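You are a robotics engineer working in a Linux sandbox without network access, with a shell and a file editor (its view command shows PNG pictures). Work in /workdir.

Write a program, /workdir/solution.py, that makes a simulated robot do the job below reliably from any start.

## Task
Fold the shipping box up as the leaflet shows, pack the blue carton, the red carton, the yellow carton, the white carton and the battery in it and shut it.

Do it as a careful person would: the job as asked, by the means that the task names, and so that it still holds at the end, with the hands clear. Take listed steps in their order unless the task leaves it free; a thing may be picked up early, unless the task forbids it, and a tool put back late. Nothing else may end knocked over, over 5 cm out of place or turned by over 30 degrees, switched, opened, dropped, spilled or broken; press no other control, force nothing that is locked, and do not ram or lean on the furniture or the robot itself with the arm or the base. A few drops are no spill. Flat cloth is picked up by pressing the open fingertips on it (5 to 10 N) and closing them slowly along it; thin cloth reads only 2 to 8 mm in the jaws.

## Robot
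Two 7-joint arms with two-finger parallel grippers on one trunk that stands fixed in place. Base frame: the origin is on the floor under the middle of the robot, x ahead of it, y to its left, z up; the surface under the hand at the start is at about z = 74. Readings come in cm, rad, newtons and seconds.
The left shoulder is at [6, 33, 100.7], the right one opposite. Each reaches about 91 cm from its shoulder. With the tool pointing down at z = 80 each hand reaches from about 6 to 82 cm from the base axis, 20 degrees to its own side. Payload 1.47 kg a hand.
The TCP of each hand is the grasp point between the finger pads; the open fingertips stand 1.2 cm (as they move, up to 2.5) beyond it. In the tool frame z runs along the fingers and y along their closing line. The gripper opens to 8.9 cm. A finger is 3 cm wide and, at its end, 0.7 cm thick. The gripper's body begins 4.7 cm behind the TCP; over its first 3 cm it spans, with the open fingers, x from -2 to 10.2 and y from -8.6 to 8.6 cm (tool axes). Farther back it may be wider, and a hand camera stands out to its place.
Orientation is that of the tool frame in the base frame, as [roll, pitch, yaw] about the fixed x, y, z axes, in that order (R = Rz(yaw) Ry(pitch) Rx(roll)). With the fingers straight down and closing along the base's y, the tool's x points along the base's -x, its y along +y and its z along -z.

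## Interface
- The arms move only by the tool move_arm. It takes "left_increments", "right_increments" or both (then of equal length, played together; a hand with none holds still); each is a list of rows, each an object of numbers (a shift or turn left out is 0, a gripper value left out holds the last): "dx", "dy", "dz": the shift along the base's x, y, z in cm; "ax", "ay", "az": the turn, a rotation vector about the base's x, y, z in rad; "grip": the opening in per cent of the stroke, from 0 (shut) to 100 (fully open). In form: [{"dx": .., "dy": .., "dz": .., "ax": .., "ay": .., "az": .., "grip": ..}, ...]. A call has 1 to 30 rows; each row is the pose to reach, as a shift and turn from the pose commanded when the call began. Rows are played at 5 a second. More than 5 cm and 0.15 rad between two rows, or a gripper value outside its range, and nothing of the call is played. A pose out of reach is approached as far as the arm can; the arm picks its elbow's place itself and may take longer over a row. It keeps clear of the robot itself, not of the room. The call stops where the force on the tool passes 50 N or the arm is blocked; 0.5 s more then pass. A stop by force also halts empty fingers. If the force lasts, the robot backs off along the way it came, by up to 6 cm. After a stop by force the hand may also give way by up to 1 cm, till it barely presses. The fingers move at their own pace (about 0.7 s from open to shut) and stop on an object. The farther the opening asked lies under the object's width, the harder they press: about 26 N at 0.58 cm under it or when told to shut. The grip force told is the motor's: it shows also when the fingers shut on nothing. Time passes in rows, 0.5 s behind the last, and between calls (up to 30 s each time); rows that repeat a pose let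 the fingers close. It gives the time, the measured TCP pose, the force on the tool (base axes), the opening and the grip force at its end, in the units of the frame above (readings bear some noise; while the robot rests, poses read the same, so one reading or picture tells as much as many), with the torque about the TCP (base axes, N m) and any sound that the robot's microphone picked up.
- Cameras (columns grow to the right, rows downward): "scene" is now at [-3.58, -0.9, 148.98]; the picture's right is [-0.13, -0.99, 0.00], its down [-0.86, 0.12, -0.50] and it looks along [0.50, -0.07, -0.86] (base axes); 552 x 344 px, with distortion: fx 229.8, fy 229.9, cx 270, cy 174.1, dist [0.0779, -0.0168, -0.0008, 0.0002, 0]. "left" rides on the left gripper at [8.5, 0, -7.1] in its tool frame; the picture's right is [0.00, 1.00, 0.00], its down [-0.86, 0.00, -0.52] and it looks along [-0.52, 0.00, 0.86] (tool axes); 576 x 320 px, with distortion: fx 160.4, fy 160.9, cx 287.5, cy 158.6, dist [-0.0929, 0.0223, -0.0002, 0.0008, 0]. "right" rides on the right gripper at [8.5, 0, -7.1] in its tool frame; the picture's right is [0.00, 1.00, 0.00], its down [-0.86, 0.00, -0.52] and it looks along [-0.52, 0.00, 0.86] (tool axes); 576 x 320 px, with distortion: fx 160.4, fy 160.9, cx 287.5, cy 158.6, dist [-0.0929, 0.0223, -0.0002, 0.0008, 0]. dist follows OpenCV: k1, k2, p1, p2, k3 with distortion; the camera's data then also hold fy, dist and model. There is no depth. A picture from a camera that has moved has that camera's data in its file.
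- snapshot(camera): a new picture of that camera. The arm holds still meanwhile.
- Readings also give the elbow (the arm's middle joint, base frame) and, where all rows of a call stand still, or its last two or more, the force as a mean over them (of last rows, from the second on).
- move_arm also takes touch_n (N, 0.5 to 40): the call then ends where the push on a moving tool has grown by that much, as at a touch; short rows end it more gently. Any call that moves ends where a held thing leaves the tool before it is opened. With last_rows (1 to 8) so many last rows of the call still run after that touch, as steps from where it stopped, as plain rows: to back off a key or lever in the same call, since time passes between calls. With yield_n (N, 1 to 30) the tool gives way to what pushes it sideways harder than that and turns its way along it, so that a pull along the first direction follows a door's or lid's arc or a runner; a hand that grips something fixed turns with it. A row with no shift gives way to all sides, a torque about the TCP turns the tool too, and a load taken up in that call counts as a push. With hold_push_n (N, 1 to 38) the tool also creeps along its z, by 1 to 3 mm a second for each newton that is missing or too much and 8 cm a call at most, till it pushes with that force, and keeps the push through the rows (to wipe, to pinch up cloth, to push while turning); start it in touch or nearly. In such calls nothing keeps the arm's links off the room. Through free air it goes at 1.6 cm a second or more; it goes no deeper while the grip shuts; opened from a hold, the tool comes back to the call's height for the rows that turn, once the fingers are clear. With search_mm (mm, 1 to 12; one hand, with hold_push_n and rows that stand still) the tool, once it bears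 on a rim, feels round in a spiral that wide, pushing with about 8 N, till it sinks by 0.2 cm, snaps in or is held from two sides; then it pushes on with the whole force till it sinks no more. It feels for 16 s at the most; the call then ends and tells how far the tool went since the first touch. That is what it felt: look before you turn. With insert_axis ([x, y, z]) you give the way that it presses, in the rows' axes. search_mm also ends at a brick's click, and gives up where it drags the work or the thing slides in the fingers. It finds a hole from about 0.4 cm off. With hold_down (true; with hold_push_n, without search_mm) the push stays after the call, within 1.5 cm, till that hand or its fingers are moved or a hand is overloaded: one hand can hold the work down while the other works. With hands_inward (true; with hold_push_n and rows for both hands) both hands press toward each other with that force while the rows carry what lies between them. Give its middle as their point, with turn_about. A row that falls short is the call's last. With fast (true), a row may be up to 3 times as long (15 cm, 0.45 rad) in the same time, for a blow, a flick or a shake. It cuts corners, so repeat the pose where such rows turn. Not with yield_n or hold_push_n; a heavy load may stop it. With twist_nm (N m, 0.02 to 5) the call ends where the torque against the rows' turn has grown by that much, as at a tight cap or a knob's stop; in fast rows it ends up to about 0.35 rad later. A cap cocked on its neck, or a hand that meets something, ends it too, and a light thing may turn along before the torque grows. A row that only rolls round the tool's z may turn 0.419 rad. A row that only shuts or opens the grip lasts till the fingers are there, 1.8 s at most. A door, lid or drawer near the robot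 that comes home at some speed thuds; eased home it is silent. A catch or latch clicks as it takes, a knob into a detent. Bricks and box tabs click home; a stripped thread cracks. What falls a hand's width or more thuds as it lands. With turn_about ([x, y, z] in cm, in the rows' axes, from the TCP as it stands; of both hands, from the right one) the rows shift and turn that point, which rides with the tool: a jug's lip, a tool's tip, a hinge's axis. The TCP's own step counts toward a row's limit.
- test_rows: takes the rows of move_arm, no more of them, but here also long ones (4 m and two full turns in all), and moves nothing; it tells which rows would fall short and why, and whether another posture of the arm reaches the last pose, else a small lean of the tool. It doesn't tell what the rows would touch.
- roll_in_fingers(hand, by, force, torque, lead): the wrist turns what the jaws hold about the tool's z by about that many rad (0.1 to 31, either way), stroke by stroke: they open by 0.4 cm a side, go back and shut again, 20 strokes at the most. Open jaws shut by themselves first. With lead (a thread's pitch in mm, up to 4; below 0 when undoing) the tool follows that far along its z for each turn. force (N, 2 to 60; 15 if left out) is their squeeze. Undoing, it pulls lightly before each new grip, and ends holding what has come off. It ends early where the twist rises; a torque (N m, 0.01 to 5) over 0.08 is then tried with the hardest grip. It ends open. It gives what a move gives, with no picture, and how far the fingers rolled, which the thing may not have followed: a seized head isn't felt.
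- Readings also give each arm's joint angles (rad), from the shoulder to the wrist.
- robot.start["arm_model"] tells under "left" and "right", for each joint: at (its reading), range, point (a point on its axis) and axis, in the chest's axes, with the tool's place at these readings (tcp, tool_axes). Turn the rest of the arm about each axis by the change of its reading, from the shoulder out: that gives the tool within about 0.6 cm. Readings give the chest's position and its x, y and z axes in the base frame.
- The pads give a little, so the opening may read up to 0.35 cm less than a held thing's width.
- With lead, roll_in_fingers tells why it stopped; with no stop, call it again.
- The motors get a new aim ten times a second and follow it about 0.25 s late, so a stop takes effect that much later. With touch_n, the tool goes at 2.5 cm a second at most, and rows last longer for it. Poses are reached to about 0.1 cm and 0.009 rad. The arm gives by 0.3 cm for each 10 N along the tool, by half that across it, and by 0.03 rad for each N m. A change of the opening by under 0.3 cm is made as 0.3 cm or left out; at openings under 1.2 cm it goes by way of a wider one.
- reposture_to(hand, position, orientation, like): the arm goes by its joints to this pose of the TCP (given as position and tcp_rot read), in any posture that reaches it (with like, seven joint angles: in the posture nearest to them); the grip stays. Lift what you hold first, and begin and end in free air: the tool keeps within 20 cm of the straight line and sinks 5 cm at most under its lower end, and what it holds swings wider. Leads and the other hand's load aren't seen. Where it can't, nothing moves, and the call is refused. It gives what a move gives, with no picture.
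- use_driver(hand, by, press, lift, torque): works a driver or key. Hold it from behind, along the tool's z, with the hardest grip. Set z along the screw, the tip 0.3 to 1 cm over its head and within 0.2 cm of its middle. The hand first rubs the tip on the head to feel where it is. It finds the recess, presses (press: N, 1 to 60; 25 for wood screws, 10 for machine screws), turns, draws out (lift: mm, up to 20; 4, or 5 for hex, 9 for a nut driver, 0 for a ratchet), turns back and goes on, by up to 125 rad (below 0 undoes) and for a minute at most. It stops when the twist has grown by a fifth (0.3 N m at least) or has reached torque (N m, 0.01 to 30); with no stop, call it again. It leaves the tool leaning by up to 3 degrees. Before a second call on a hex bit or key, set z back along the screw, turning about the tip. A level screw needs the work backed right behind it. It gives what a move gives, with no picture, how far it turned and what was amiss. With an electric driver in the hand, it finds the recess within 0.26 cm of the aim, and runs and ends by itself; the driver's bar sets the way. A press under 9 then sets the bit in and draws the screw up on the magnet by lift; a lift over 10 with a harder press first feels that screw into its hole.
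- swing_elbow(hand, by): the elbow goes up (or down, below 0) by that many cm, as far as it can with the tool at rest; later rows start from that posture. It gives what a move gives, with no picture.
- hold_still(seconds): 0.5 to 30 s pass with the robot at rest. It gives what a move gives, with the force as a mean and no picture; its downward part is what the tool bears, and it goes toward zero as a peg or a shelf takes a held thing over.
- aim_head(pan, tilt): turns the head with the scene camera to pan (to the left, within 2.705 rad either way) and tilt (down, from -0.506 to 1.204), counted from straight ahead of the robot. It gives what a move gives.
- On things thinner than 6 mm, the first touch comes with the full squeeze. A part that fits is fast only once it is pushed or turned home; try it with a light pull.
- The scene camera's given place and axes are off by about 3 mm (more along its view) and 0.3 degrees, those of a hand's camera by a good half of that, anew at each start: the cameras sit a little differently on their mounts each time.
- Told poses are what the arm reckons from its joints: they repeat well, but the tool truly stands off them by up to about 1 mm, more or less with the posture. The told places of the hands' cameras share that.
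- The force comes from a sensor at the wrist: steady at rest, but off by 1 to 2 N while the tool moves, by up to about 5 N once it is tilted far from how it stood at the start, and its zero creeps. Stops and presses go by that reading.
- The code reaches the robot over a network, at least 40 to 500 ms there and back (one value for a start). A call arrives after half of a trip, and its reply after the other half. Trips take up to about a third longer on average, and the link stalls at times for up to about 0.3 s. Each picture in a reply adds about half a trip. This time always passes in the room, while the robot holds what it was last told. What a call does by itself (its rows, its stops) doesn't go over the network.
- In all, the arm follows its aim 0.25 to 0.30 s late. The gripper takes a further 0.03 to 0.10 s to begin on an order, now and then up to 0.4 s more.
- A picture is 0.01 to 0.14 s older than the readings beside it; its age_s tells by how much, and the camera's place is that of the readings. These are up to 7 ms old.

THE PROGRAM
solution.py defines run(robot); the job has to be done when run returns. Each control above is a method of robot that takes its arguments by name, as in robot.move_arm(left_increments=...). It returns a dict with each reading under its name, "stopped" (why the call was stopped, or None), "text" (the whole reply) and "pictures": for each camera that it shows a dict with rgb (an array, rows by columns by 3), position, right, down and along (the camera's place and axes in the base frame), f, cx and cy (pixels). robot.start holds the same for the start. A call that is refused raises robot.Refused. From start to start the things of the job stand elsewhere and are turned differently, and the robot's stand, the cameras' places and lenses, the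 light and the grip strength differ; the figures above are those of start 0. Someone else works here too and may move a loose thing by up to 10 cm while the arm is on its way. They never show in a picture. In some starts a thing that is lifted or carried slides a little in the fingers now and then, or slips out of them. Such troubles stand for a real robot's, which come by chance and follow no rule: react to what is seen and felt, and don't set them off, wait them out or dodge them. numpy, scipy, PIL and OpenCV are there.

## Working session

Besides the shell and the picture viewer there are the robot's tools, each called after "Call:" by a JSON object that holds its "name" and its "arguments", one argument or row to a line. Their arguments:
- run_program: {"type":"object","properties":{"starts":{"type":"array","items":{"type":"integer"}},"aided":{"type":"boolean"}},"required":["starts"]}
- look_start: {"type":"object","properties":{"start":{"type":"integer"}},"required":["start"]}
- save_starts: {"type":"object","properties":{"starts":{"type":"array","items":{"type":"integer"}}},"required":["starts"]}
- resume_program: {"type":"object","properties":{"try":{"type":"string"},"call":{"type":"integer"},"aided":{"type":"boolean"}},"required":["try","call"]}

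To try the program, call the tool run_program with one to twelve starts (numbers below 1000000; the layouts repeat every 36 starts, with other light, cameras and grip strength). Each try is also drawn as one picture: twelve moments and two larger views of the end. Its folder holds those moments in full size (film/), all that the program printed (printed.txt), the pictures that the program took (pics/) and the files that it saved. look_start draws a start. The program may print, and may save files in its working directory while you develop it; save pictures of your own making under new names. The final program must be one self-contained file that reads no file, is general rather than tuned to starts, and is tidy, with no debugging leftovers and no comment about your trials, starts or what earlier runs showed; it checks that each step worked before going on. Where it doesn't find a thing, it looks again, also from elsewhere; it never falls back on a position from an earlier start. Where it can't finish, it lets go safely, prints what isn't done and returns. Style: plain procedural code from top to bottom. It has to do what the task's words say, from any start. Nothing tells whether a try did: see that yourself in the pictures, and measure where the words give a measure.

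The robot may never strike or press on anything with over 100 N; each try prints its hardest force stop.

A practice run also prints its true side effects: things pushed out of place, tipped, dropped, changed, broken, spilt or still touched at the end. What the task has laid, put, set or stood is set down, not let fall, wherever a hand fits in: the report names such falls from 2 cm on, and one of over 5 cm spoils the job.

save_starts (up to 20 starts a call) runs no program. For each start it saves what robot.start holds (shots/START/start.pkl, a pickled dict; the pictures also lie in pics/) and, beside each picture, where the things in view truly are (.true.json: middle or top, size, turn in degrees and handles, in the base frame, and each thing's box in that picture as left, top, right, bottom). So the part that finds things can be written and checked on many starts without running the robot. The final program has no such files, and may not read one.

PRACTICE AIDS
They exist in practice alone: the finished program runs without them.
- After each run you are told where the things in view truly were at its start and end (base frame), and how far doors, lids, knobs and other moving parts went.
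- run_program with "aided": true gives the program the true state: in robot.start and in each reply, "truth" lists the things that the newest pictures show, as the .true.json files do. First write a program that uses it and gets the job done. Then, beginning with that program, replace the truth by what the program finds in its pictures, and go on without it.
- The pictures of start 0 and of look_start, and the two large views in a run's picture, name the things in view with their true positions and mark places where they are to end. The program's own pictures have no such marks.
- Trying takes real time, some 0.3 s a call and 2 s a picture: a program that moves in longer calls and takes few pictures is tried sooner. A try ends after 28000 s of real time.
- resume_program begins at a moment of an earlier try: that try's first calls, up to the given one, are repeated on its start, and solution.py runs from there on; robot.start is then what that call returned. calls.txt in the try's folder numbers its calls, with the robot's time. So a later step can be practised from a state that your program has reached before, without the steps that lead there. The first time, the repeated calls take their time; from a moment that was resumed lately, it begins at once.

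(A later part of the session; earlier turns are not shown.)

```bash
cd /workdir; ls; wc -l src/*; cat src/a_motion.py
```

```text
__pycache__
exp.py
lib0.py
lib1.py
lib2.py
pics
runs
shots
solution.py
src
start0
steps.py
tools
view
  253 src/a_motion.py
  130 src/b_model.py
  663 src/c_steps.py
  144 src/x_aided.py
 1190 total
"""Folds the shipping box as its leaflet shows, packs four cartons and a battery in it and shuts it.

Lengths are in cm and angles in degrees.  Most places are given in the box frame: its origin lies on the table under
the middle of the box's floor, u points to the lid, v to the left and z up.  A hand is named by its side, LEFT (+1) or
RIGHT (-1).  A pose is a tuple of the TCP's position and rotation in the base frame and the opening of the jaws.
"""
import re
from types import SimpleNamespace

import cv2
import numpy as np
from scipy import ndimage
from scipy.spatial.transform import Rotation

LEFT, RIGHT = 1, -1
HAND = {LEFT: "left", RIGHT: "right"}
U, V, Z = np.eye(3)
TABLE = 74.0
STROKE = 8.88
FINGERS_DOWN = np.diag([-1.0, 1.0, -1.0])
ELBOW_UP = [0.24, -0.36, 0.0, 2.3, 0.0, 1.2, 0.24]

# The things to pack: size, place in the box (u, v) and the direction of their long side there.
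ITEMS = {
    "blue carton": ((8.8, 3.0, 2.1), (0.3, -5.4), 0),
    "red carton": ((8.8, 3.0, 2.1), (0.3, 5.4), 0),
    "yellow carton": ((5.8, 2.4, 1.8), (1.0, 0.0), 90),
    "white carton": ((5.2, 2.7, 2.0), (-2.85, 0.0), 90),
    "battery": ((4.8, 2.6, 1.7), (4.85, 0.0), 90),
}

# What the robot knows at present: its last reply, the poses it has commanded, and where the things are.
S = SimpleNamespace()


class Snag(Exception):
    """A step went wrong in a way that a new look and another go may mend."""


class Stuck(Exception):
    """The job cannot be finished."""


# ---------------------------------------------------------------- geometry

def sind(angle):
    return np.sin(np.radians(angle))


def cosd(angle):
    return np.cos(np.radians(angle))


def wrap(angle, period=360):
    return (angle + period / 2) % period - period / 2


def bearing(vector):
    return np.degrees(np.arctan2(vector[1], vector[0]))


def level(angle):
    """The level unit vector with this bearing."""
    return np.array([cosd(angle), sind(angle), 0.0])


def slope(angle):
    """The unit vector that rises from u by this angle."""
    return np.array([cosd(angle), 0.0, sind(angle)])


def turn(axis, angle):
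    return Rotation.from_rotvec(np.radians(angle) * np.asarray(axis, float)).as_matrix()


def frame(x, y, yaw, tilt=0.0):
    """Origin and axes of a thing on the table.  A tilt tips the box over its front edge, or (below 0) its back edge."""
    flat = turn(Z, yaw)
    axes = flat @ turn(V, -tilt)
    return np.array([x, y, TABLE]) + (axes - flat) @ U * 7.3 * np.sign(tilt), axes


def to_base(points):
    origin, axes = frame(*S.box)
    return origin + np.asarray(points, float) @ axes.T


def to_box(points):
    origin, axes = frame(*S.box)
    return (np.asarray(points, float) - origin) @ axes


def lean(toward=0, tilt=0, camera=0):
    """Tool rotation: fingers down, the hand camera at that bearing, and the wrist tilted toward another."""
    return turn(level(toward + 90), tilt) @ turn(Z, camera + 180) @ FINGERS_DOWN


def fingertip(rotation, gap, finger=None):
    """From the TCP to the point between the fingertips, or to the tip of the pad that lies toward `finger`."""
    length = np.interp(gap, [0, 0.89, 2.22, 4.44, 6.66, STROKE], [2.45, 2.51, 2.53, 2.37, 1.96, 1.23])
    side = 0 if finger is None else np.sign(rotation[:, 1] @ finger)
    return rotation @ [0, side * gap / 2, length]


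def tip(point, rotation, gap=0.0, finger=None):
    """The pose that puts the fingertips at a point, with point and rotation given in the box frame."""
    return to_base(point - fingertip(rotation, gap, finger)), frame(*S.box)[1] @ rotation, gap


def with_gap(pose, gap):
    return pose[0], pose[1], gap


def shifted(pose, shift):
    return pose[0] + frame(*S.box)[1] @ shift, pose[1], pose[2]


def raised(s, height):
    """The hand's pose, moved straight up until the TCP is at least that high over the table."""
    position, rotation, gap = S.aim[s]
    return position + Z * max(0, TABLE + height - position[2]), rotation, gap


def shoulder(s):
    return np.array([6.0, 33.0 * s, 100.7])


def overreach(s, pose):
    """How far a pose lies beyond what the arm reaches with some bend left in its elbow."""
    arm = pose[0] - 27 * pose[1][:, 2] - shoulder(s)
    along = arm @ pose[1][:, 2]
    return np.hypot(along, np.sqrt(arm @ arm - along ** 2) - 7.6) - 62.5


# ---------------------------------------------------------------- readings and motion

def reading(s, name):
    return S.reply[f"{HAND[s]}_{name}"]


def measured(s):
    return np.array(reading(s, "position"), float), Rotation.from_euler("xyz", reading(s, "tcp_rot")).as_matrix()


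def tip_place(s, finger=None):
    position, rotation = measured(s)
    return to_box(position) + fingertip(frame(*S.box)[1].T @ rotation, reading(s, "finger_gap"), finger)


def force(s):
    """The force on the tool, in the box frame."""
    return np.array(reading(s, "force"), float) @ frame(*S.box)[1]


def resync(s):
    """Takes the commanded pose from the measured one, allowing for how the arm gives under its load."""
    position, rotation = measured(s)
    load = np.array(reading(s, "force"), float)
    S.aim[s] = position - 0.05 * load * (np.linalg.norm(load) > 3), rotation, S.aim[s][2]


def make_rows(paths, step):
    """Fills in the way points of one or both hands with poses near enough to each other to be rows."""
    paths = {s: path if isinstance(path, list) else [path] for s, path in paths.items()}
    rows = [{s: S.aim[s] for s in paths}]
    for i in range(max(len(path) for path in paths.values())):
        start, legs, count = rows[-1], {}, 1
        for s, path in paths.items():
            position, rotation, gap = path[min(i, len(path) - 1)]
            spin = Rotation.from_matrix(rotation @ start[s][1].T).as_rotvec()
            legs[s] = position - start[s][0], spin, gap - start[s][2]
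            count = max(count, np.linalg.norm(legs[s][0]) / step, np.linalg.norm(spin) / 0.14, abs(legs[s][2]) / 1.8)
        count = int(np.ceil(count))
        for part in np.arange(1, count + 1) / count:
            rows.append({s: (start[s][0] + part * shift, Rotation.from_rotvec(part * spin).as_matrix() @ start[s][1],
                             start[s][2] + part * opening) for s, (shift, spin, opening) in legs.items()})
    return rows[1:]


def increment(s, pose):
    spin = Rotation.from_matrix(pose[1] @ S.aim[s][1].T).as_rotvec()
    values = [*(pose[0] - S.aim[s][0]), *spin, np.clip(100 * pose[2] / STROKE, 0, 100)]
    return dict(zip(("dx", "dy", "dz", "ax", "ay", "az", "grip"), map(float, values)))


def play(paths, step=4.0, touch=None, carrying=False):
    """Moves one or both hands through their way points.  Returns whether a touch ended the move early."""
    rows = make_rows(paths, step)
    while rows:
        count = 1
        while count < min(30, len(rows)) and all(np.trace(rows[count][s][1] @ S.aim[s][1].T) > -0.8 for s in paths):
            count += 1
        call = {f"{HAND[s]}_increments": [increment(s, row[s]) for row in rows[:count]] for s in paths}
        if touch:
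            call["touch_n"] = touch
        S.reply = S.robot.move_arm(**call)
        S.clicks += sum(line.count("click") for line in S.reply["text"].splitlines() if line.startswith("heard"))
        stop = S.reply["stopped"]
        in_row = re.search(r"stopped in row (\d+)", S.reply["text"])
        if stop and in_row:
            count = max(1, min(count, int(in_row.group(1))))
        S.aim.update(rows[count - 1])
        rows = rows[count:]
        short = [s for s in paths
                 if np.linalg.norm(measured(s)[0] - S.aim[s][0]) > 0.8 + 0.1 * np.linalg.norm(force(s))]
        if not stop and not short:
            continue
        last = dict(S.aim)
        for s in HAND if stop else short:
            resync(s)
        if not stop:
            raise Snag("an arm fell short of its pose")
        if "left the tool" in stop and not carrying:
            # Card that slides off a finger is reported like a lost load: both hands take up their poses again.
            play(last, step)
        elif touch and "as was asked" in stop:
            return True
        else:
            raise Snag(stop)
    return False


def wait(seconds):
    S.reply = S.robot.hold_still(seconds=seconds)


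def set_posture(s, pose, like=ELBOW_UP):
    """Goes to a pose in free air by the joints, with the elbow up and the wrist unwound."""
    angles = Rotation.from_matrix(pose[1]).as_euler("xyz")
    try:
        S.reply = S.robot.reposture_to(hand=HAND[s], position=pose[0].tolist(), orientation=angles.tolist(), like=like)
    except S.robot.Refused:
        play({s: with_gap(pose, S.aim[s][2])})
    resync(s)


def watch_pose(point, camera, height):
    """Fingertips that high over a point of the table (base frame), the camera looking down at that bearing from them."""
    rotation = lean(camera + 180, 20, camera)
    return np.array([point[0], point[1], TABLE + height]) - fingertip(rotation, 0), rotation, 0.0


def park_pose(s):
    return watch_pose((S.box[0] + 1, S.box[1] + 21 * s), 0, 17)


def park(*hands):
    """Takes hands up and beside the box, where their cameras see it and they are out of each other's way."""
    play({s: [raised(s, 13), with_gap(park_pose(s), S.aim[s][2]), park_pose(s)] for s in hands})
    for s in hands:
        resync(s)
        if max(abs(reading(s, "joint angles")[k]) for k in (2, 4)) > 0.7:
            set_posture(s, park_pose(s))
```

```bash
cd /workdir; cat src/b_model.py; cat src/x_aided.py; cat tools/build.sh tools/t.sh
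```

```text
# ---------------------------------------------------------------- the box as panels and creases

def make_panels():
    """Each panel's parent, a point on its crease, the bearing in which it leaves the crease, and its outline."""
    def both_halves(half):
        return half + [(u, -v) for u, v in reversed(half)]

    panels = {
        "floor": (None, (0, 0), 0, both_halves([(-7.15, 9.15), (7.15, 9.15)])),
        "front wall": ("floor", (-7.15, 0), 180, both_halves([(-11.97, 9.2), (-7.15, 9.2)])),
        "wall top": ("front wall", (-11.97, 0), 180, both_halves([(-12.66, 9.0), (-11.97, 9.0)])),
        "inner wall": ("wall top", (-12.66, 0), 180, both_halves([
            (-17.3, 3.2), (-17.6, 3.4), (-17.6, 6.7), (-17.3, 6.9), (-17.3, 8.6), (-12.66, 8.9)])),
        "back wall": ("floor", (7.15, 0), 0, both_halves([(7.15, 9.2), (11.95, 9.2)])),
        "lid": ("back wall", (11.95, 0), 0, both_halves([(11.95, 8.8), (25.25, 8.8)])),
        "lid flap": ("lid", (25.25, 0), 0, both_halves([(25.25, 8.2), (29.5, 7.2)])),
    }
    for s, side in HAND.items():
        for name, parent, crease, out, outline in (
                ("side", "floor", (0, 9.15), 90, [(-6.9, 9.15), (-6.9, 14.0), (6.9, 14.0), (6.9, 9.15)]),
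                ("front ear", f"{side} side", (-6.82, 0), 180,
                 [(-12.85, 9.35), (-12.85, 12.9), (-10.8, 13.8), (-6.82, 13.85), (-6.82, 9.35)]),
                ("back ear", f"{side} side", (6.82, 0), 0,
                 [(6.82, 9.35), (6.82, 13.85), (10.5, 13.85), (12.45, 12.9), (12.45, 9.35)]),
                ("lid wing", "lid", (0, 8.76), 90,
                 [(12.6, 8.76), (13.1, 10.2), (14.5, 11.4), (17.2, 12.8), (23.2, 12.8), (24.7, 8.76)])):
            panels[f"{side} {name}"] = parent, (crease[0], crease[1] * s), out * s, [(u, v * s) for u, v in outline][::s]
    return panels


PANELS = make_panels()
HALF_CARD = 0.15


def panel_frames(place, fold):
    """For each panel the shift and rotation that take its points on the flat blank to the base frame."""
    origin, axes = frame(*place)
    frames = {None: (origin + HALF_CARD * axes[:, 2], axes)}
    for name, (parent, crease, out, _) in PANELS.items():
        shift, rotation = frames[parent]
        bend, pivot = turn(level(out - 90), fold[name]), np.array([*crease, 0])
        frames[name] = shift + rotation @ (pivot - bend @ pivot), rotation @ bend
    return frames


def panel_grid(name, pitch):
    """Points spread over a panel of the flat blank."""
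    outline = np.array(PANELS[name][3], np.float32)
    low, high = outline.min(0) + 0.05, outline.max(0) - 0.05
    us, vs = (np.linspace(a, b, int((b - a) / pitch) + 2) for a, b in zip(low, high))
    return np.array([(u, v, 0) for u in us for v in vs if cv2.pointPolygonTest(outline, (u, v), False) >= 0])


GRIDS = {name: panel_grid(name, 0.7) for name in PANELS}


def box_points():
    frames = panel_frames(S.box, S.fold)
    return np.vstack([frames[name][0] + grid @ frames[name][1].T for name, grid in GRIDS.items()])


def ground(x, y):
    """The height of what an item at this place lies on."""
    u, v, _ = to_box((x, y, TABLE))
    return 2 * HALF_CARD if abs(u) < 7 and abs(v) < 9 else 0.0


# ---------------------------------------------------------------- what stands in the way

CELL, CELLS = 0.5, 121


def map_cells(centre):
    steps = (np.arange(CELLS) - CELLS // 2) * CELL
    return np.stack(np.meshgrid(centre[0] + steps, centre[1] + steps, indexing="ij"), -1)


def cell_of(centre, points):
    return tuple(np.clip(np.round((points[:, :2] - centre) / CELL).astype(int) + CELLS // 2, 0, CELLS - 1).T)


def footprint(cells, name, margin):
    x, y, yaw, size = S.items[name]
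    local = np.abs((cells - (x, y)) @ turn(Z, yaw)[:2, :2])
    return (local < np.array(size[:2]) / 2 + margin).all(-1)


def height_map(name):
    """How high things stand round an item, which is itself left out."""
    centre = np.array(S.items[name][:2])
    cells = map_cells(centre)
    heights = clutter_heights(cells)
    for other in S.items:
        heights[footprint(cells, other, 1.0)] = 0
    for other in set(S.items) - {name}:
        heights[footprint(cells, other, 0)] = S.items[other][3][2] + ground(*S.items[other][:2])
    card = box_points()
    card = card[card[:, 2] > TABLE + 1]
    np.maximum.at(heights, cell_of(centre, card), card[:, 2] - TABLE)
    return centre, heights, ndimage.maximum_filter(heights, 3), ndimage.maximum_filter(heights, 7)


def collisions(heights, points):
    """A measure of how many of the points are in or near something."""
    cells, z = cell_of(heights[0], points), points[:, 2] - TABLE
    inside, near = (z < heights[2][cells]).sum(), ((z < heights[3][cells] + 1) & (heights[3][cells] > 0)).sum()
    return np.sqrt(inside) + 0.1 * np.sqrt(near) + (z < 0.1).sum()


def elbow_room(heights, point):
    """The distance from a point to the nearest thing."""
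    taken = map_cells(heights[0])[heights[1] > 0]
    return np.linalg.norm(taken - point[:2], axis=1).min() if len(taken) else np.inf


def visit_item(name):
    """Brings a hand's camera over an item and finds out how it lies.  Returns that hand."""
    point = np.array([*S.items[name][:2], TABLE])
    v = to_box(point)[1]
    s = int(np.sign(v)) if abs(v) > 10 else LEFT if point[1] > S.box[1] else RIGHT
    if ground(*point[:2]):
        s = RIGHT if ITEMS[name][1][1] < 0 or name == "yellow carton" else LEFT
    away = (point - shoulder(s)) * [1, 1, 0]
    camera = bearing(away)
    watch = watch_pose(shoulder(s) + level(camera) * min(np.linalg.norm(away) - 5, 68), camera, 15)
    high = lambda pose: (pose[0] + 5 * Z, *pose[1:])
    play({s: [high(park_pose(s)), high(watch), watch]})
    look_at_item(s, name)
    return s


# ---------------------------------------------------------------- development only: truth and logging
import pickle
np.set_printoptions(precision=1, suppress=True, linewidth=200)
D = SimpleNamespace(n=0, tag="", things={}, lo=None, hi=None, fmax=0, stop_at=STOP_AT, bodies=[])


class Logged:
    def __init__(self, robot):
        self.r, self.start, self.Refused, self.calls = robot, robot.start, robot.Refused, 0

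    def __getattr__(self, name):
        def call(**kw):
            self.calls += 1
            try:
                r = getattr(self.r, name)(**kw)
            except self.Refused as e:
                print("   REFUSED", name, e)
                raise
            if name != "snapshot":
                for l in r["text"].split("\n"):
                    if not l.startswith(("t:", "stops so", "left_", "right_", "chest", "head", "truth")) and "joints allow" not in l and "as was asked" not in l:
                        print("   NOTE c%d %s: %s" % (self.calls, sys._getframe(2).f_code.co_name, l.split("; the commanded")[0][:200]))
                q = np.array([r[h + "_joint angles"] for h in ("left", "right")])
                D.lo, D.hi = (q, q) if D.lo is None else (np.minimum(D.lo, q), np.maximum(D.hi, q))
                if hasattr(S, "box"):
                    S.reply = r
                    TRACE.write("c%d t%.0f %s/%s " % (self.calls, r["t"], sys._getframe(2).f_code.co_name, sys._getframe(2).f_lineno) + " | ".join(
                        "%s g%.2f F%s q%s" % (tip_place(s), reading(s, "finger_gap"), force(s), np.array(reading(s, "joint angles"))) for s in HAND) + "\n")
                    TRACE.flush()
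            return r
        return call


import sys
TRACE = open("trace.txt", "w")
LOG, _print = open("log.txt", "w"), print


def print(*a):
    _print(*a, file=LOG, flush=True)
    _print("#", *a, file=TRACE, flush=True)
    if str(a[0]).startswith(("Not", "Done")):
        _print(*a)


def things_of(reply):
    T = reply.get("truth", [])
    return T.get("things", T) if isinstance(T, dict) else T


def take_truth(T):
    for t in T:
        if "now" in t and t["name"].startswith("shipping box"):
            D.fold[t["name"][13:]] = t["now"]
        elif t["name"] == "shipping box":
            D.box = (t["centre"][0], t["centre"][1], wrap(t["yaw"] + 90), 0.0)
    for t in T:
        if t["name"] in ("carton", "battery"):
            dims = sorted(t["size"])[::-1]
            name = {8.8: "long", 5.8: "yellow carton", 5.2: "white carton", 4.8: "battery"}[dims[0]]
            c = np.array(t["centre"][:2])
            if name == "long":
                known = [n for n in ("red carton", "blue carton") if n in D.items and np.linalg.norm(c - D.items[n][:2]) < 0.5]
                v = (c - D.box[:2]) @ level(D.box[2] + 90)[:2]
                name = known[0] if known else "red carton" if v > 0 else "blue carton"
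            D.items[name] = (*c, t["yaw"], tuple(t["size"]))
        elif t["name"] in ("polish bottle", "pick tin", "oil bottle", "lube bottle", "fret eraser") and not hasattr(D, "origin"):
            ref = {"polish bottle": (0, 0), "pick tin": (-7, 3.5), "oil bottle": (0, 6.5), "lube bottle": (0, 12.5), "fret eraser": (-7, 11.5)}[t["name"]]
            D.origin = np.array(t["centre"][:2]) - ref


def dump(kind, replies, **more):
    pictures, T = {}, []
    for r in replies:
        pictures.update(r["pictures"])
        T += things_of(r)
    take_truth(T)
    D.n += 1
    pickle.dump(dict(kind=kind, tag=D.tag, pictures=pictures, truth=T, box=D.box, fold=dict(D.fold), items=dict(D.items), holder=S.holder and (S.holder[0], S.holder[1].__name__),
                     believed=getattr(S, "box", None), hands={s: (*measured(s), reading(s, "finger_gap"), reading(s, "joint angles")) for s in HAND}, **more), open("look%03d.pkl" % D.n, "wb"))


def stage(what):
    if D.lo is not None and (np.abs([D.lo, D.hi]).max() > 2.7 or D.lo[:, 5].min() < 0.1):
        print("      q", " ".join("%s%d:%.1f..%.1f" % ("lr"[i], j + 1, D.lo[i, j], D.hi[i, j]) for i in (0, 1) for j in range(7)
                                  if (D.hi[i, j] > 2.7 or D.lo[i, j] < -2.7 or j == 5 and D.lo[i, j] < 0.1)))
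    D.tag, D.lo = what, None
    print("== %s  (call %d, t=%.0f)" % (what, S.robot.calls, S.reply["t"]))
    if D.stop_at and D.stop_at in what:
        raise Stuck("test over")


def show():
    print("   box %.1f %.1f %.0f" % S.box[:3], " ".join("%s=%.0f" % ("".join(w[0] for w in k.split()) if "flap" not in k else "flap", a) for k, a in S.fold.items() if abs(a) > 3))


def survey():
    S.robot = Logged(S.robot)
    D.fold, D.items = {k: 0.0 for k in PANELS}, {}
    dump("start", [S.robot.start])
    S.box, S.fold = D.box, dict(D.fold)
    stage("survey")
    play({s: with_gap(S.aim[s], 0) for s in HAND})
    for s in HAND:
        set_posture(s, park_pose(s))
    look_at_box()
    S.blank, S.items = np.array(S.box), dict(D.items)
    S.table_front = D.origin[0] - 13.3
    print(S.items.keys())


def look_at_box():
    dump("box", [S.robot.snapshot(camera=c) for c in ("scene", "left", "right")])
    S.box, S.fold = D.box, dict(D.fold)
    show()


def look_at_item(s, name):
    dump("item", [S.robot.snapshot(camera=HAND[s])], name=name)
    S.items.update(D.items)
    print("   %s at" % name, to_box((*S.items[name][:2], 74))[:2], "%.0f" % wrap(S.items[name][2] - S.box[2], 180))


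def clutter_heights(cells):
    x, y, grow = cells[..., 0] - D.origin[0], cells[..., 1] - D.origin[1], 0.3
    H = np.zeros(x.shape)
    for cx, cy, r, h in ((0,0,1.6,6.8),(0,0,1.0,8.8),(0,6.5,1.3,7.6),(0,12.5,1.3,6),(-7,3.5,2.1,2.8),(-7,11.5,2.3,3),(17,4.5,7,5.7),(17,4.5,9.5,2.5)):
        H = np.maximum(H, h * (np.hypot(x - cx, y - cy) < r + grow))
    H = np.maximum(H, np.where((y < -16 + grow) & (y > -64 - grow) & (x > 41 - grow) & (x < 52), np.minimum(30, 1 + (x - 41 + grow) * 3.7), 0))
    return np.maximum(H, np.where((y > 0 - grow) & (y < 50) & (x > 30 - grow) & (x < 42), np.minimum(30, 1 + (x - 30 + grow) * 3.7), 0))


_run = run


def run(robot):
    import traceback
    try:
        _run(robot)
    except Exception:
        print(traceback.format_exc())
        print("Not finished: CRASH")
#!/bin/bash
# build.sh aided [stop_at]
cd /workdir
if [ "$1" = aided ]; then (cat src/a_motion.py src/b_model.py src/c_steps.py; echo; echo "STOP_AT = '$2'"; cat src/x_aided.py) > solution.py; fi
python -m py_compile solution.py && wc -l solution.py
#!/bin/bash
# t.sh run start pattern n : trace from the first line that matches
grep -A$4 -m1 "$3" runs/$1_start$2/trace.txt | sed -E 's/ q\[[^]]*\]//g; s/ t[0-9]+ / /; s/\[ +/[/g; s/ +/ /g; s/\. /.0 /g' | cut -c1-${5:-140}
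```

```bash
cd /workdir; cat src/c_steps.py | head -420
```

```text
# ---------------------------------------------------------------- holding and moving the box

def brace(s, push=np.zeros(3)):
    """Brings the hand that bears on the box's floor to 28 N down and to the given level push on the card."""
    play({s: shifted(S.aim[s], (force(s) + push - 28 * Z) / 16)}, step=0.4)


def hold_floor(s):
    """Pins the box to the table with the shut fingers, leaning away from the other hand."""
    rotation = lean(90 * s, 25)
    play({s: [tip((1.5, 1.8 * s, z), rotation) for z in (10, 7)]})
    play({s: tip((1.5, 1.8 * s, -0.3), rotation)}, touch=8)
    if tip_place(s)[2] > 0.9:
        raise Snag("something lies under the holding hand")
    brace(s)


def hold_side(s):
    """Grips a side wall and holds it upright."""
    upright, inward = lean(), lean(-90 * s, 1.5)
    play({s: [tip((2.5, 9.7 * s, z), upright, 4) for z in (10, 6, 2, 1)]
          + [tip((2.5, 9.15 * s, z), inward, gap) for z, gap in ((0.9, 0.8), (0.9, 0), (0.9, 0), (0.55, 0))]})
    if not 0.1 < reading(s, "finger_gap") < 0.7:
        raise Snag("the side wall is not between the fingers")


def hold_front(s, depth=1.9):
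    """Grips the finished front wall, leaning away from the other hand."""
    rotation = lean(90 * s, 25, -90 * s)
    grip = np.array([-6.8, 4.5 * s, depth])
    play({s: [tip(grip - back * rotation[:, 2], rotation, 2.6) for back in (9, 6.5 - depth)]})
    if play({s: tip(grip, rotation, 2.6)}, touch=6):
        raise Snag("the fingers missed the front wall")
    play({s: [tip(grip, rotation, gap) for gap in (1.4, 0, 0)]})
    if not 0.6 < reading(s, "finger_gap") < 1.4:
        raise Snag("the front wall is not between the fingers")


def take_hold(s, hold):
    """Sees to it that hand s holds the box in the given way and that the other hand has looked where the box is."""
    for _ in range(3):
        if S.holder == (s, hold):
            return
        let_go()
        before = S.box[:2]
        S.holder = s, hold
        hold(s)
        look_at_box()
        if np.hypot(*np.subtract(S.box[:2], before)) > 1.5:
            let_go()
    raise Snag("the box does not stay put")


def let_go():
    """Takes the holding hand off the box."""
    if S.holder:
        s, hold = S.holder
        S.holder = None
        position, rotation, _ = S.aim[s]
        gap = 0 if hold is hold_floor else 2.6
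        play({s: [(position, rotation, gap)] * 2 + [(position - 7 * rotation[:, 2], rotation, gap)]})
        park(s)


def box_path(*places):
    """The holding hand's poses that take the box through these places (x, y, yaw, tilt)."""
    position, rotation, gap = S.aim[S.holder[0]]
    origin, axes = frame(*S.box)
    frames = [frame(*place) for place in places]
    return [(o + a @ axes.T @ (position - origin), a @ axes.T @ rotation, gap) for o, a in frames]


def move_box(x, y, yaw, tilt=0.0):
    goal = np.array([x, y, yaw, tilt])
    count = int(np.abs((goal - S.box) / [1.2, 1.2, 4, 4]).max()) + 1
    play({S.holder[0]: box_path(*np.linspace(S.box, goal, count + 1)[1:])})
    S.box = tuple(goal)


def item_outline(name):
    """Points round the foot of an item, in the base frame."""
    x, y, yaw, size = S.items[name]
    return np.array([[x, y, TABLE] + level(yaw) * i * size[0] / 2 + level(yaw + 90) * j * size[1] / 2
                     for i in (-1, -0.5, 0, 0.5, 1) for j in (-1, 1)])


def loose_outlines():
    loose = [item_outline(name) for name in S.items if name not in S.packed]
    return np.vstack(loose) if loose else np.full((1, 3), 1e3)


def open_spots(shifts):
    """The places, among these shifts, that the box can be slid to and turned at without touching anything."""
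    here, things = np.array(S.box[:2]), loose_outlines()[:, :2]
    room = min(13.2, np.linalg.norm(things - here, axis=1).min())
    spots = [here]
    for shift in shifts:
        way = here + np.linspace(0, 1, 8)[:, None] * shift
        in_lane = abs((way[-1] - S.blank[:2]) @ level(S.blank[2] + 90)[:2]) < 10
        if in_lane and way[-1, 0] > S.table_front + 10 and np.linalg.norm(way[:, None] - things, axis=2).min() >= room:
            spots.append(way[-1])
    return spots


def spots_around():
    return open_spots([np.array([i, j]) for i in range(-12, 13) for j in range(-12, 13) if np.hypot(i, j) <= 12])


def awkwardness(spot):
    """How far a place of the box lies from where both hands work best."""
    return np.hypot(1.5 * (spot[0] - 43), spot[1])


def handy_spot():
    return min(spots_around(), key=awkwardness)


def draw_near():
    """Slides the box along its own length toward the robot, so that the flat lid stays on free table."""
    spots = open_spots([-level(S.box[2])[:2] * way for way in np.arange(2, 10.1, 0.5)])
    spot = min(spots, key=lambda p: abs(p[0] - 45))
    if abs(spot[0] - S.box[0]) > 0.5:
        move_box(*spot, S.box[2])
        look_at_box()


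# ---------------------------------------------------------------- folding

def lift_side(s):
    """Raises the edge of a side that lies flat: one pad pushes on the edge and takes it up by friction."""
    def at(radius, z, angle=0):
        point = (0, s * (9.15 + radius * cosd(angle)), z + radius * sind(angle))
        return tip(point, lean(90 * s, 6 + angle / 3), 6, s * V)

    brace(-s, 4 * s * V)
    # The finger comes down over the card and goes out over the edge, so that it cannot land on a thing beside it.
    play({s: [at(3.3, z) for z in (9, 3, 1.5)] + [at(3.8, 0.9)]})
    unloaded = force(s)[2]
    play({s: [at(6.5, 0.9)] + [at(5.5, z) for z in (0.7, 0.2, -0.15, -0.35)]}, step=1)
    table = -0.35 + np.clip((force(s)[2] - unloaded) / 28, 0, 0.6)
    play({s: [at(4.85, table - 0.3)] + [at(4.1, table - press) for press in (0.35, 0.25, 0.15, 0.1, 0.1)]}, step=1)
    radius = 4.1 - np.clip((12 - s * force(s)[1]) / 12, -0.5, 0.6)
    play({s: [at(radius, table - 0.1)] * 2 + [at(radius, table - 0.1, angle) for angle in np.r_[1:15:2, 16:53:4]]})
    lifted = s * force(s)[1] > 1.5
    play({s: shifted(S.aim[s], 2.5 * s * V + 0.5 * Z)}, step=1)
    if not lifted:
        raise Snag("the edge slid off the finger")


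def fold_side(s):
    """Stands a side wall up.  It is bent far over and held there, since the crease springs back."""
    take_hold(-s, hold_floor)
    if S.fold[f"{HAND[s]} side"] < 14:
        lift_side(s)
    rotation = lean(90 * s, 33)

    def at(angle):
        height = max(0.6, 0.15 + 3.8 * sind(angle) - 0.5 * cosd(angle))
        return tip((0, s * (9.15 + 3.8 * cosd(angle) + 0.5 * sind(angle)), height), rotation)

    play({s: [tip((0, 16.8 * s, 4.5), rotation), tip((0, 15 * s, 1.7), rotation), tip((0, 14.3 * s, 0.7), rotation)]
          + [at(angle) for angle in np.linspace(15, 144, 14)]}, step=2.5)
    wait(6)
    play({s: [at(angle) for angle in (130, 115, 100, 90, 80, 70)] + [tip((0, 14 * s, 9), rotation)]}, step=2.5)


def fold_ear(s, end):
    """Swings an ear (end -1: front, +1: back) into the box and pinches it toward its side wall to set the crease."""
    take_hold(-s, hold_floor if end < 0 else hold_front)
    inner = -s * V
    wall = 9.2 + 2.5 * cosd(min(90, S.fold[f"{HAND[s]} side"]))

    def at(angle, z=2.6, aside=0):
        u = 8.32 + 4.2 * cosd(angle) + 0.15 * sind(angle)
        v = wall - 4.2 * sind(angle) + 0.15 * cosd(angle) + (0.9 if angle < 90 else 0) + aside
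        return tip((end * u, s * v, z), lean(180, max(0, 12 * end * cosd(min(angle, 90)))), 6.5, inner)

    def pinch(gap, z=2.6):
        return tip((end * 1.6, s * (9.3 - gap), z), lean(), gap, inner)

    play({s: [at(0, 9, 1.6), at(0, 6, 1.6)]})
    if play({s: at(0, aside=1.6)}, touch=6):
        raise Snag("a finger came down on something")
    play({s: [at(angle) for angle in np.linspace(0, 115, 12)] + [pinch(4.5), pinch(3), pinch(1.7)]}, step=2.5)
    wait(3)
    play({s: [pinch(4), pinch(4, 9)]}, step=2.5)


def lift_front(s):
    """Tips the box back so that a pad gets under the front edge, and takes the edge up as the box is set down."""
    rotation, flat = lean(180, 16, 90 * s), S.box[:3]
    move_box(*flat, -12)

    def at(angle, radius=9.85):
        own = turn(V, S.box[3]) @ rotation
        return tip(np.array([-7.15, 0, 0.15]) + radius * slope(180 - angle) + 2 * own[:, 2], own, 8.5, -U)

    play({s: [shifted(at(0, 12), 6 * Z), at(0, 12), at(0, 10.6)]})
    play({s: [at(angle) for angle in (0, 2, 5, 9, 14)]}, step=0.4)
    tilts, lifting = np.linspace(-12, 0, 7)[1:], []
    lowering = box_path(*[(*flat, tilt) for tilt in tilts])
    for tilt, angle in zip(tilts, np.linspace(20, 50, 6)):
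        S.box = *flat, tilt
        lifting.append(at(angle))
    play({s: lifting, -s: lowering})
    play({s: [at(angle) for angle in np.linspace(56, 86, 6)]})
    wait(2)
    play({s: [at(angle) for angle in (74, 62, 50, 40)] + [at(36, 12), shifted(at(36, 12), 5 * Z)]})


def fold_front(s):
    """Raises the front wall, rolls its inner half over the ears and presses the tabs into the floor."""
    camera, v = 90 * s, 1.5 * s
    curled = S.fold["wall top"] + S.fold["inner wall"] > 50
    slanted, upright = lean(180, 20, camera), lean(camera=camera)
    take_hold(-s, hold_side)

    def behind(angle):
        return tip((-7.15 - 9 * cosd(angle) - 0.75 * sind(angle), v, 0.15 + 9 * sind(angle) - 0.5 * cosd(angle)), slanted)

    def over(angle):
        """The inner finger takes the inner wall round the wall's top while the outer one backs the wall."""
        tilt = np.interp(angle, [40, 110], [20, 0])
        top = np.array([-7.15, v, 4.97]) + 0.69 * slope(90 - np.interp(angle, [0, 20, 90, 180], [0, 12, 52, 62]))
        point = (top + np.interp(angle, [70, 160], [4.2, 3.7]) * slope(90 - angle)
                 + (0.15 + max(0, 0.7 * cosd(angle + tilt))) * slope(180 - angle))
        return tip(point, lean(180, tilt, camera), np.clip((point[0] + 7.3) / cosd(tilt), 0, 6), U)

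    if curled:
        play({s: [tip((-8.2, v, 11), upright, 8.5), tip((-9.0, v, 9), upright, 7.5), tip((-9, v, 4), upright, 7.5)]})
    else:
        play({s: [tip((-19, v, 10), slanted), tip((-19, v, 3), slanted)]
              + [behind(angle) for angle in np.linspace(22, 88, 9)]}, step=2.5)
    for first in (5, 65, 125):
        play({s: [over(angle) for angle in range(first, first + 60, 5)]})
        if np.linalg.norm(force(s)) > 18:
            raise Snag("the inner wall jams")
    pinch = tip((-6.8, v, 1.6), upright)
    play({s: [pinch] * 3})
    if not 0.7 < reading(s, "finger_gap") < 1.25:
        raise Snag("the inner wall is not down against the front wall")
    seat_tabs(s)


def seat_tabs(s):
    """While hand s pinches the doubled front wall, the other presses on its top until both tabs click home."""
    other, pinch = -s, S.aim[s]
    rotation = lean(90 * other, 35)
    opened = with_gap(S.aim[other], 3.1)
    S.holder = None
    play({other: [opened, shifted(opened, 8 * Z), tip((-3, 8.5 * other, 10), rotation)]
          + [tip((-6.6, 6.5 * other, z), rotation) for z in (8, 6.5, 5.8, 5.3, 4.9, 4.6)]})
    S.clicks = 0
    for z in (4.2, 3.9, 3.65, 3.4):
        play({other: tip((-6.6, 6.5 * other, z), rotation)}, step=0.2)
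        if S.clicks >= 2 or np.linalg.norm(force(other)) > 40:
            break
    play({s: shifted(pinch, -0.8 * Z)}, step=0.2)
    play({s: [with_gap(shifted(pinch, -0.5 * Z), 1.3)] * 2 + [with_gap(pinch, 3.1), with_gap(shifted(pinch, 8 * Z), 3.1)]})
    play({other: [tip((-6.6, 6.5 * other, z), rotation) for z in (4.8, 5.6, 9)]})
    park(other)


def lid_hinge(wall):
    """The crease between the back wall, at this angle, and the lid."""
    return np.array([7.15, 0, 0.15]) + 4.8 * slope(wall)


def raise_back(s):
    """Tips the box so that a finger gets under the lid, sets it down again and pushes the back wall upright."""
    take_hold(-s, hold_front)
    move_box(*S.box[:3], 20)
    move_box(*handy_spot(), -20 * -s, 20)
    flat = (*S.box[:3], 0.0)
    lowering = box_path(*[(*flat[:3], tilt) for tilt in (15, 10, 5, 0)])
    S.box = flat

    def at(angle):
        tilt = np.interp(angle, [36, 60], [50, 72])
        height = 0.15 + 11.3 * sind(angle) - (2.3 * cosd(tilt) + 1.1) / sind(tilt)
        return tip((8.75 + 11.3 * cosd(angle), 10.5 * s, height), lean(90 * s, tilt))

    play({s: [tip((17.5, 20 * s, 11), lean(90 * s, 50)), tip((17.5, 16 * s, 4.5), lean(90 * s, 50)), at(34)]}, step=3)
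    play({s: [at(angle) for angle in (34, 36, 40, 45)], -s: lowering})
    play({s: [at(angle) for angle in np.linspace(50, 97, 9)]})
    wait(4)
    play({s: [at(angle) for angle in np.linspace(90, 50, 5)] + [tip((16, 19 * s, 10), lean(90 * s, 65))]})


def in_plane(out, along, skew, flip):
    """Tool rotation that lies in a panel's plane and comes in from its edge `out`, skewed toward `along`."""
    z = -(cosd(skew) * out + sind(skew) * along)
    x = flip * (sind(skew) * out - cosd(skew) * along)
    return np.array([x, np.cross(z, x), z]).T


def crease(s, at, first, last, rest):
    """Grips a panel of the lid by its faces, bends it from the first angle to the last and eases it back to rest."""
    play({s: [at(first, 7, 10), at(first, 7), at(first, 0.8), at(first), at(first)]})
    if not 0.1 < reading(s, "finger_gap") < 0.7:
        play({s: [at(first, 7), at(first, 7, 10)]})
        raise Snag("the card is not between the fingers")
    play({s: [at(angle) for angle in np.linspace(first, last, int((last - first) / 7.5) + 2)[1:]]})
    wait(2)
    play({s: [at(angle) for angle in np.linspace(last, rest, 5)[1:]] + [at(rest, 3), at(rest, 3, 8)]})


def fold_flap(s):
    take_hold(-s, hold_front)
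    face_lid(s)
    lid = S.fold["back wall"] + S.fold["lid"]
    hinge = lid_hinge(S.fold["back wall"]) + 13.3 * slope(lid) + 5.2 * s * V

    def at(angle, gap=0, back=0):
        rotation = in_plane(s * V, slope(lid + angle), 30, 1)
        return tip(hinge + 2.1 * slope(lid + angle) - back * rotation[:, 2], rotation, gap)

    crease(s, at, max(15, S.fold["lid flap"]), 112, 62)


def fold_wing(s):
    take_hold(-s, hold_front)
    face_lid(s)
    lid = S.fold["back wall"] + S.fold["lid"]
    hinge = lid_hinge(S.fold["back wall"]) + 8.6 * slope(lid) + 8.76 * s * V

    def at(angle, gap=0, back=0):
        out = s * V * cosd(angle) + slope(lid + 90) * sind(angle)
        rotation = in_plane(out, slope(lid), 20, -1)
        return tip(hinge + 1.3 * out - back * rotation[:, 2], rotation, gap)

    crease(s, at, max(20, S.fold[f"{HAND[s]} lid wing"]), 104, 58)


def face_lid(s):
    """Turns the box so that the lid comes within easy reach of hand s."""
    if abs(S.box[2] - 20 * s) > 8:
        move_box(*handy_spot(), 20 * s)
        look_at_box()


# ---------------------------------------------------------------- packing

def hand_points(pose):
    """Points on the outside of the fingers, the gripper, its camera and the wrist, in the base frame."""
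    position, rotation, gap = pose
    finger = ((0, 0), (0, 0.7), (2, 0), (2, 1.2), (3.5, 1.3), (5, 2.8), (6, 3.7), (7.5, 4.2), (9, 4.2))
    points = [(x, side * (gap / 2 + out), -back) for back, out in finger for x in (-1.45, 0, 1.45) for side in (-1, 1)]
    points += [(x, y, -7.2) for x in (-3, 0, 3) for y in (-4, -2, 0, 2, 4)]
    points += [(x, y, z) for x, z in ((5, -8), (7.3, -7.5), (9.3, -8.5), (11.2, -10), (10, -13)) for y in (-3, 0, 3)]
    points += [(5 * cosd(a), 5 * sind(a), -back) for a in range(0, 360, 45) for back in (13, 18, 24, 30)]
    return position + fingertip(rotation, gap) + np.array(points) @ rotation.T


def grip_pose(point, camera, tilt, gap, back=0.0):
    """Fingers round a thing that stands at a point (base frame), leaning away from the camera's bearing."""
    rotation = lean(camera + 180, tilt, camera)
    fingers = point + Z * (0.5 + 1.1 * sind(tilt)) - back * rotation[:, 2]
    return fingers - fingertip(rotation, gap), rotation, gap


def unwound(s, point, camera):
    """The camera's bearing counted so that it stays within the wrist's range, and how far it turns the wrist."""
    outward = bearing(point - shoulder(s))
    return outward + wrap(camera - outward), abs(wrap(camera - outward))


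def choose_grip(s, name, heights):
    """The easiest grip on an item that the arm reaches without touching anything else."""
    x, y, yaw, size = S.items[name]
    point, options = np.array([x, y, TABLE + ground(x, y)]), []
    for skew in (0, -15, 15, -30, 30) + ((-75, 75, 90) if size[0] < 6.5 else ()):
        lengthwise = abs(skew) > 45
        width = size[0] if lengthwise else size[1]
        off = abs(wrap(skew, 90))
        span = width * cosd(off) + size[1] * sind(off) if lengthwise else width / cosd(off) + 2.9 * sind(off) / cosd(off)
        for slack in (2.0, 1.0):
            gap = min(span + slack, STROKE - 0.1)
            for flip in (0, 180):
                camera, winding = unwound(s, point, yaw + skew + flip)
                for tilt in (0, 14, 28, 42) if winding < 135 else ():
                    pose = grip_pose(point, camera, tilt, gap)
                    direct = not lengthwise and tilt < 30
                    cost = (off / 15 + tilt / 14 + winding / 120 + (2 - slack) + 5 * (not direct)
                            + 5 * max(0, overreach(s, pose)) + 4 * collisions(heights, hand_points(pose)))
                    options.append((cost, SimpleNamespace(point=point, camera=camera, tilt=tilt, gap=gap, width=width,
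                                                          direct=direct)))
    return min(options, key=lambda option: option[0])[1]


def swing(start, end, tilt, gap, back=0.0):
    """Way points from one (point, camera bearing) to another, turning the wrist the way the bearings say."""
    count = int(abs(end[1] - start[1]) / 45) + 1
    return [grip_pose(start[0] + (end[0] - start[0]) * k, start[1] + (end[1] - start[1]) * k, tilt, gap, back)
            for k in np.arange(1, count + 1) / count]


def camera_bearing(s):
    return unwound(s, S.aim[s][0], bearing(S.aim[s][1][:, 0]))[0]


def pick(s, name, grip):
    """Closes the fingers on an item, after a last look from just above it."""
    point = np.array([*S.items[name][:2], grip.point[2]])
    start = S.aim[s][0] * [1, 1, 0] + Z * (TABLE + 16), camera_bearing(s)
    above = point + 15 * Z - level(grip.camera) * 6 * sind(grip.tilt)
    play({s: swing(start, (above, grip.camera), grip.tilt, grip.gap)
          + [grip_pose(point, grip.camera, grip.tilt, grip.gap, 6)]})
    x, y, yaw, _ = S.items[name]
    look_at_item(s, name)
    if np.hypot(S.items[name][0] - x, S.items[name][1] - y) > 1.2 or abs(wrap(S.items[name][2] - yaw, 180)) > 12:
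        raise Snag(f"the {name} has moved")
    grip.point = np.array([*S.items[name][:2], point[2]])
    grip.camera += wrap(S.items[name][2] - yaw, 180)
    play({s: [grip_pose(grip.point, grip.camera, grip.tilt, grip.gap, back) for back in (5, 3)]})
    if play({s: grip_pose(grip.point, grip.camera, grip.tilt, grip.gap)}, touch=5):
        raise Snag(f"a finger came down on something at the {name}")
    near = grip_pose(grip.point, grip.camera, grip.tilt, grip.width + 0.3)
    play({s: [near, with_gap(near, 0), with_gap(near, 0)]}, step=0.1)
```

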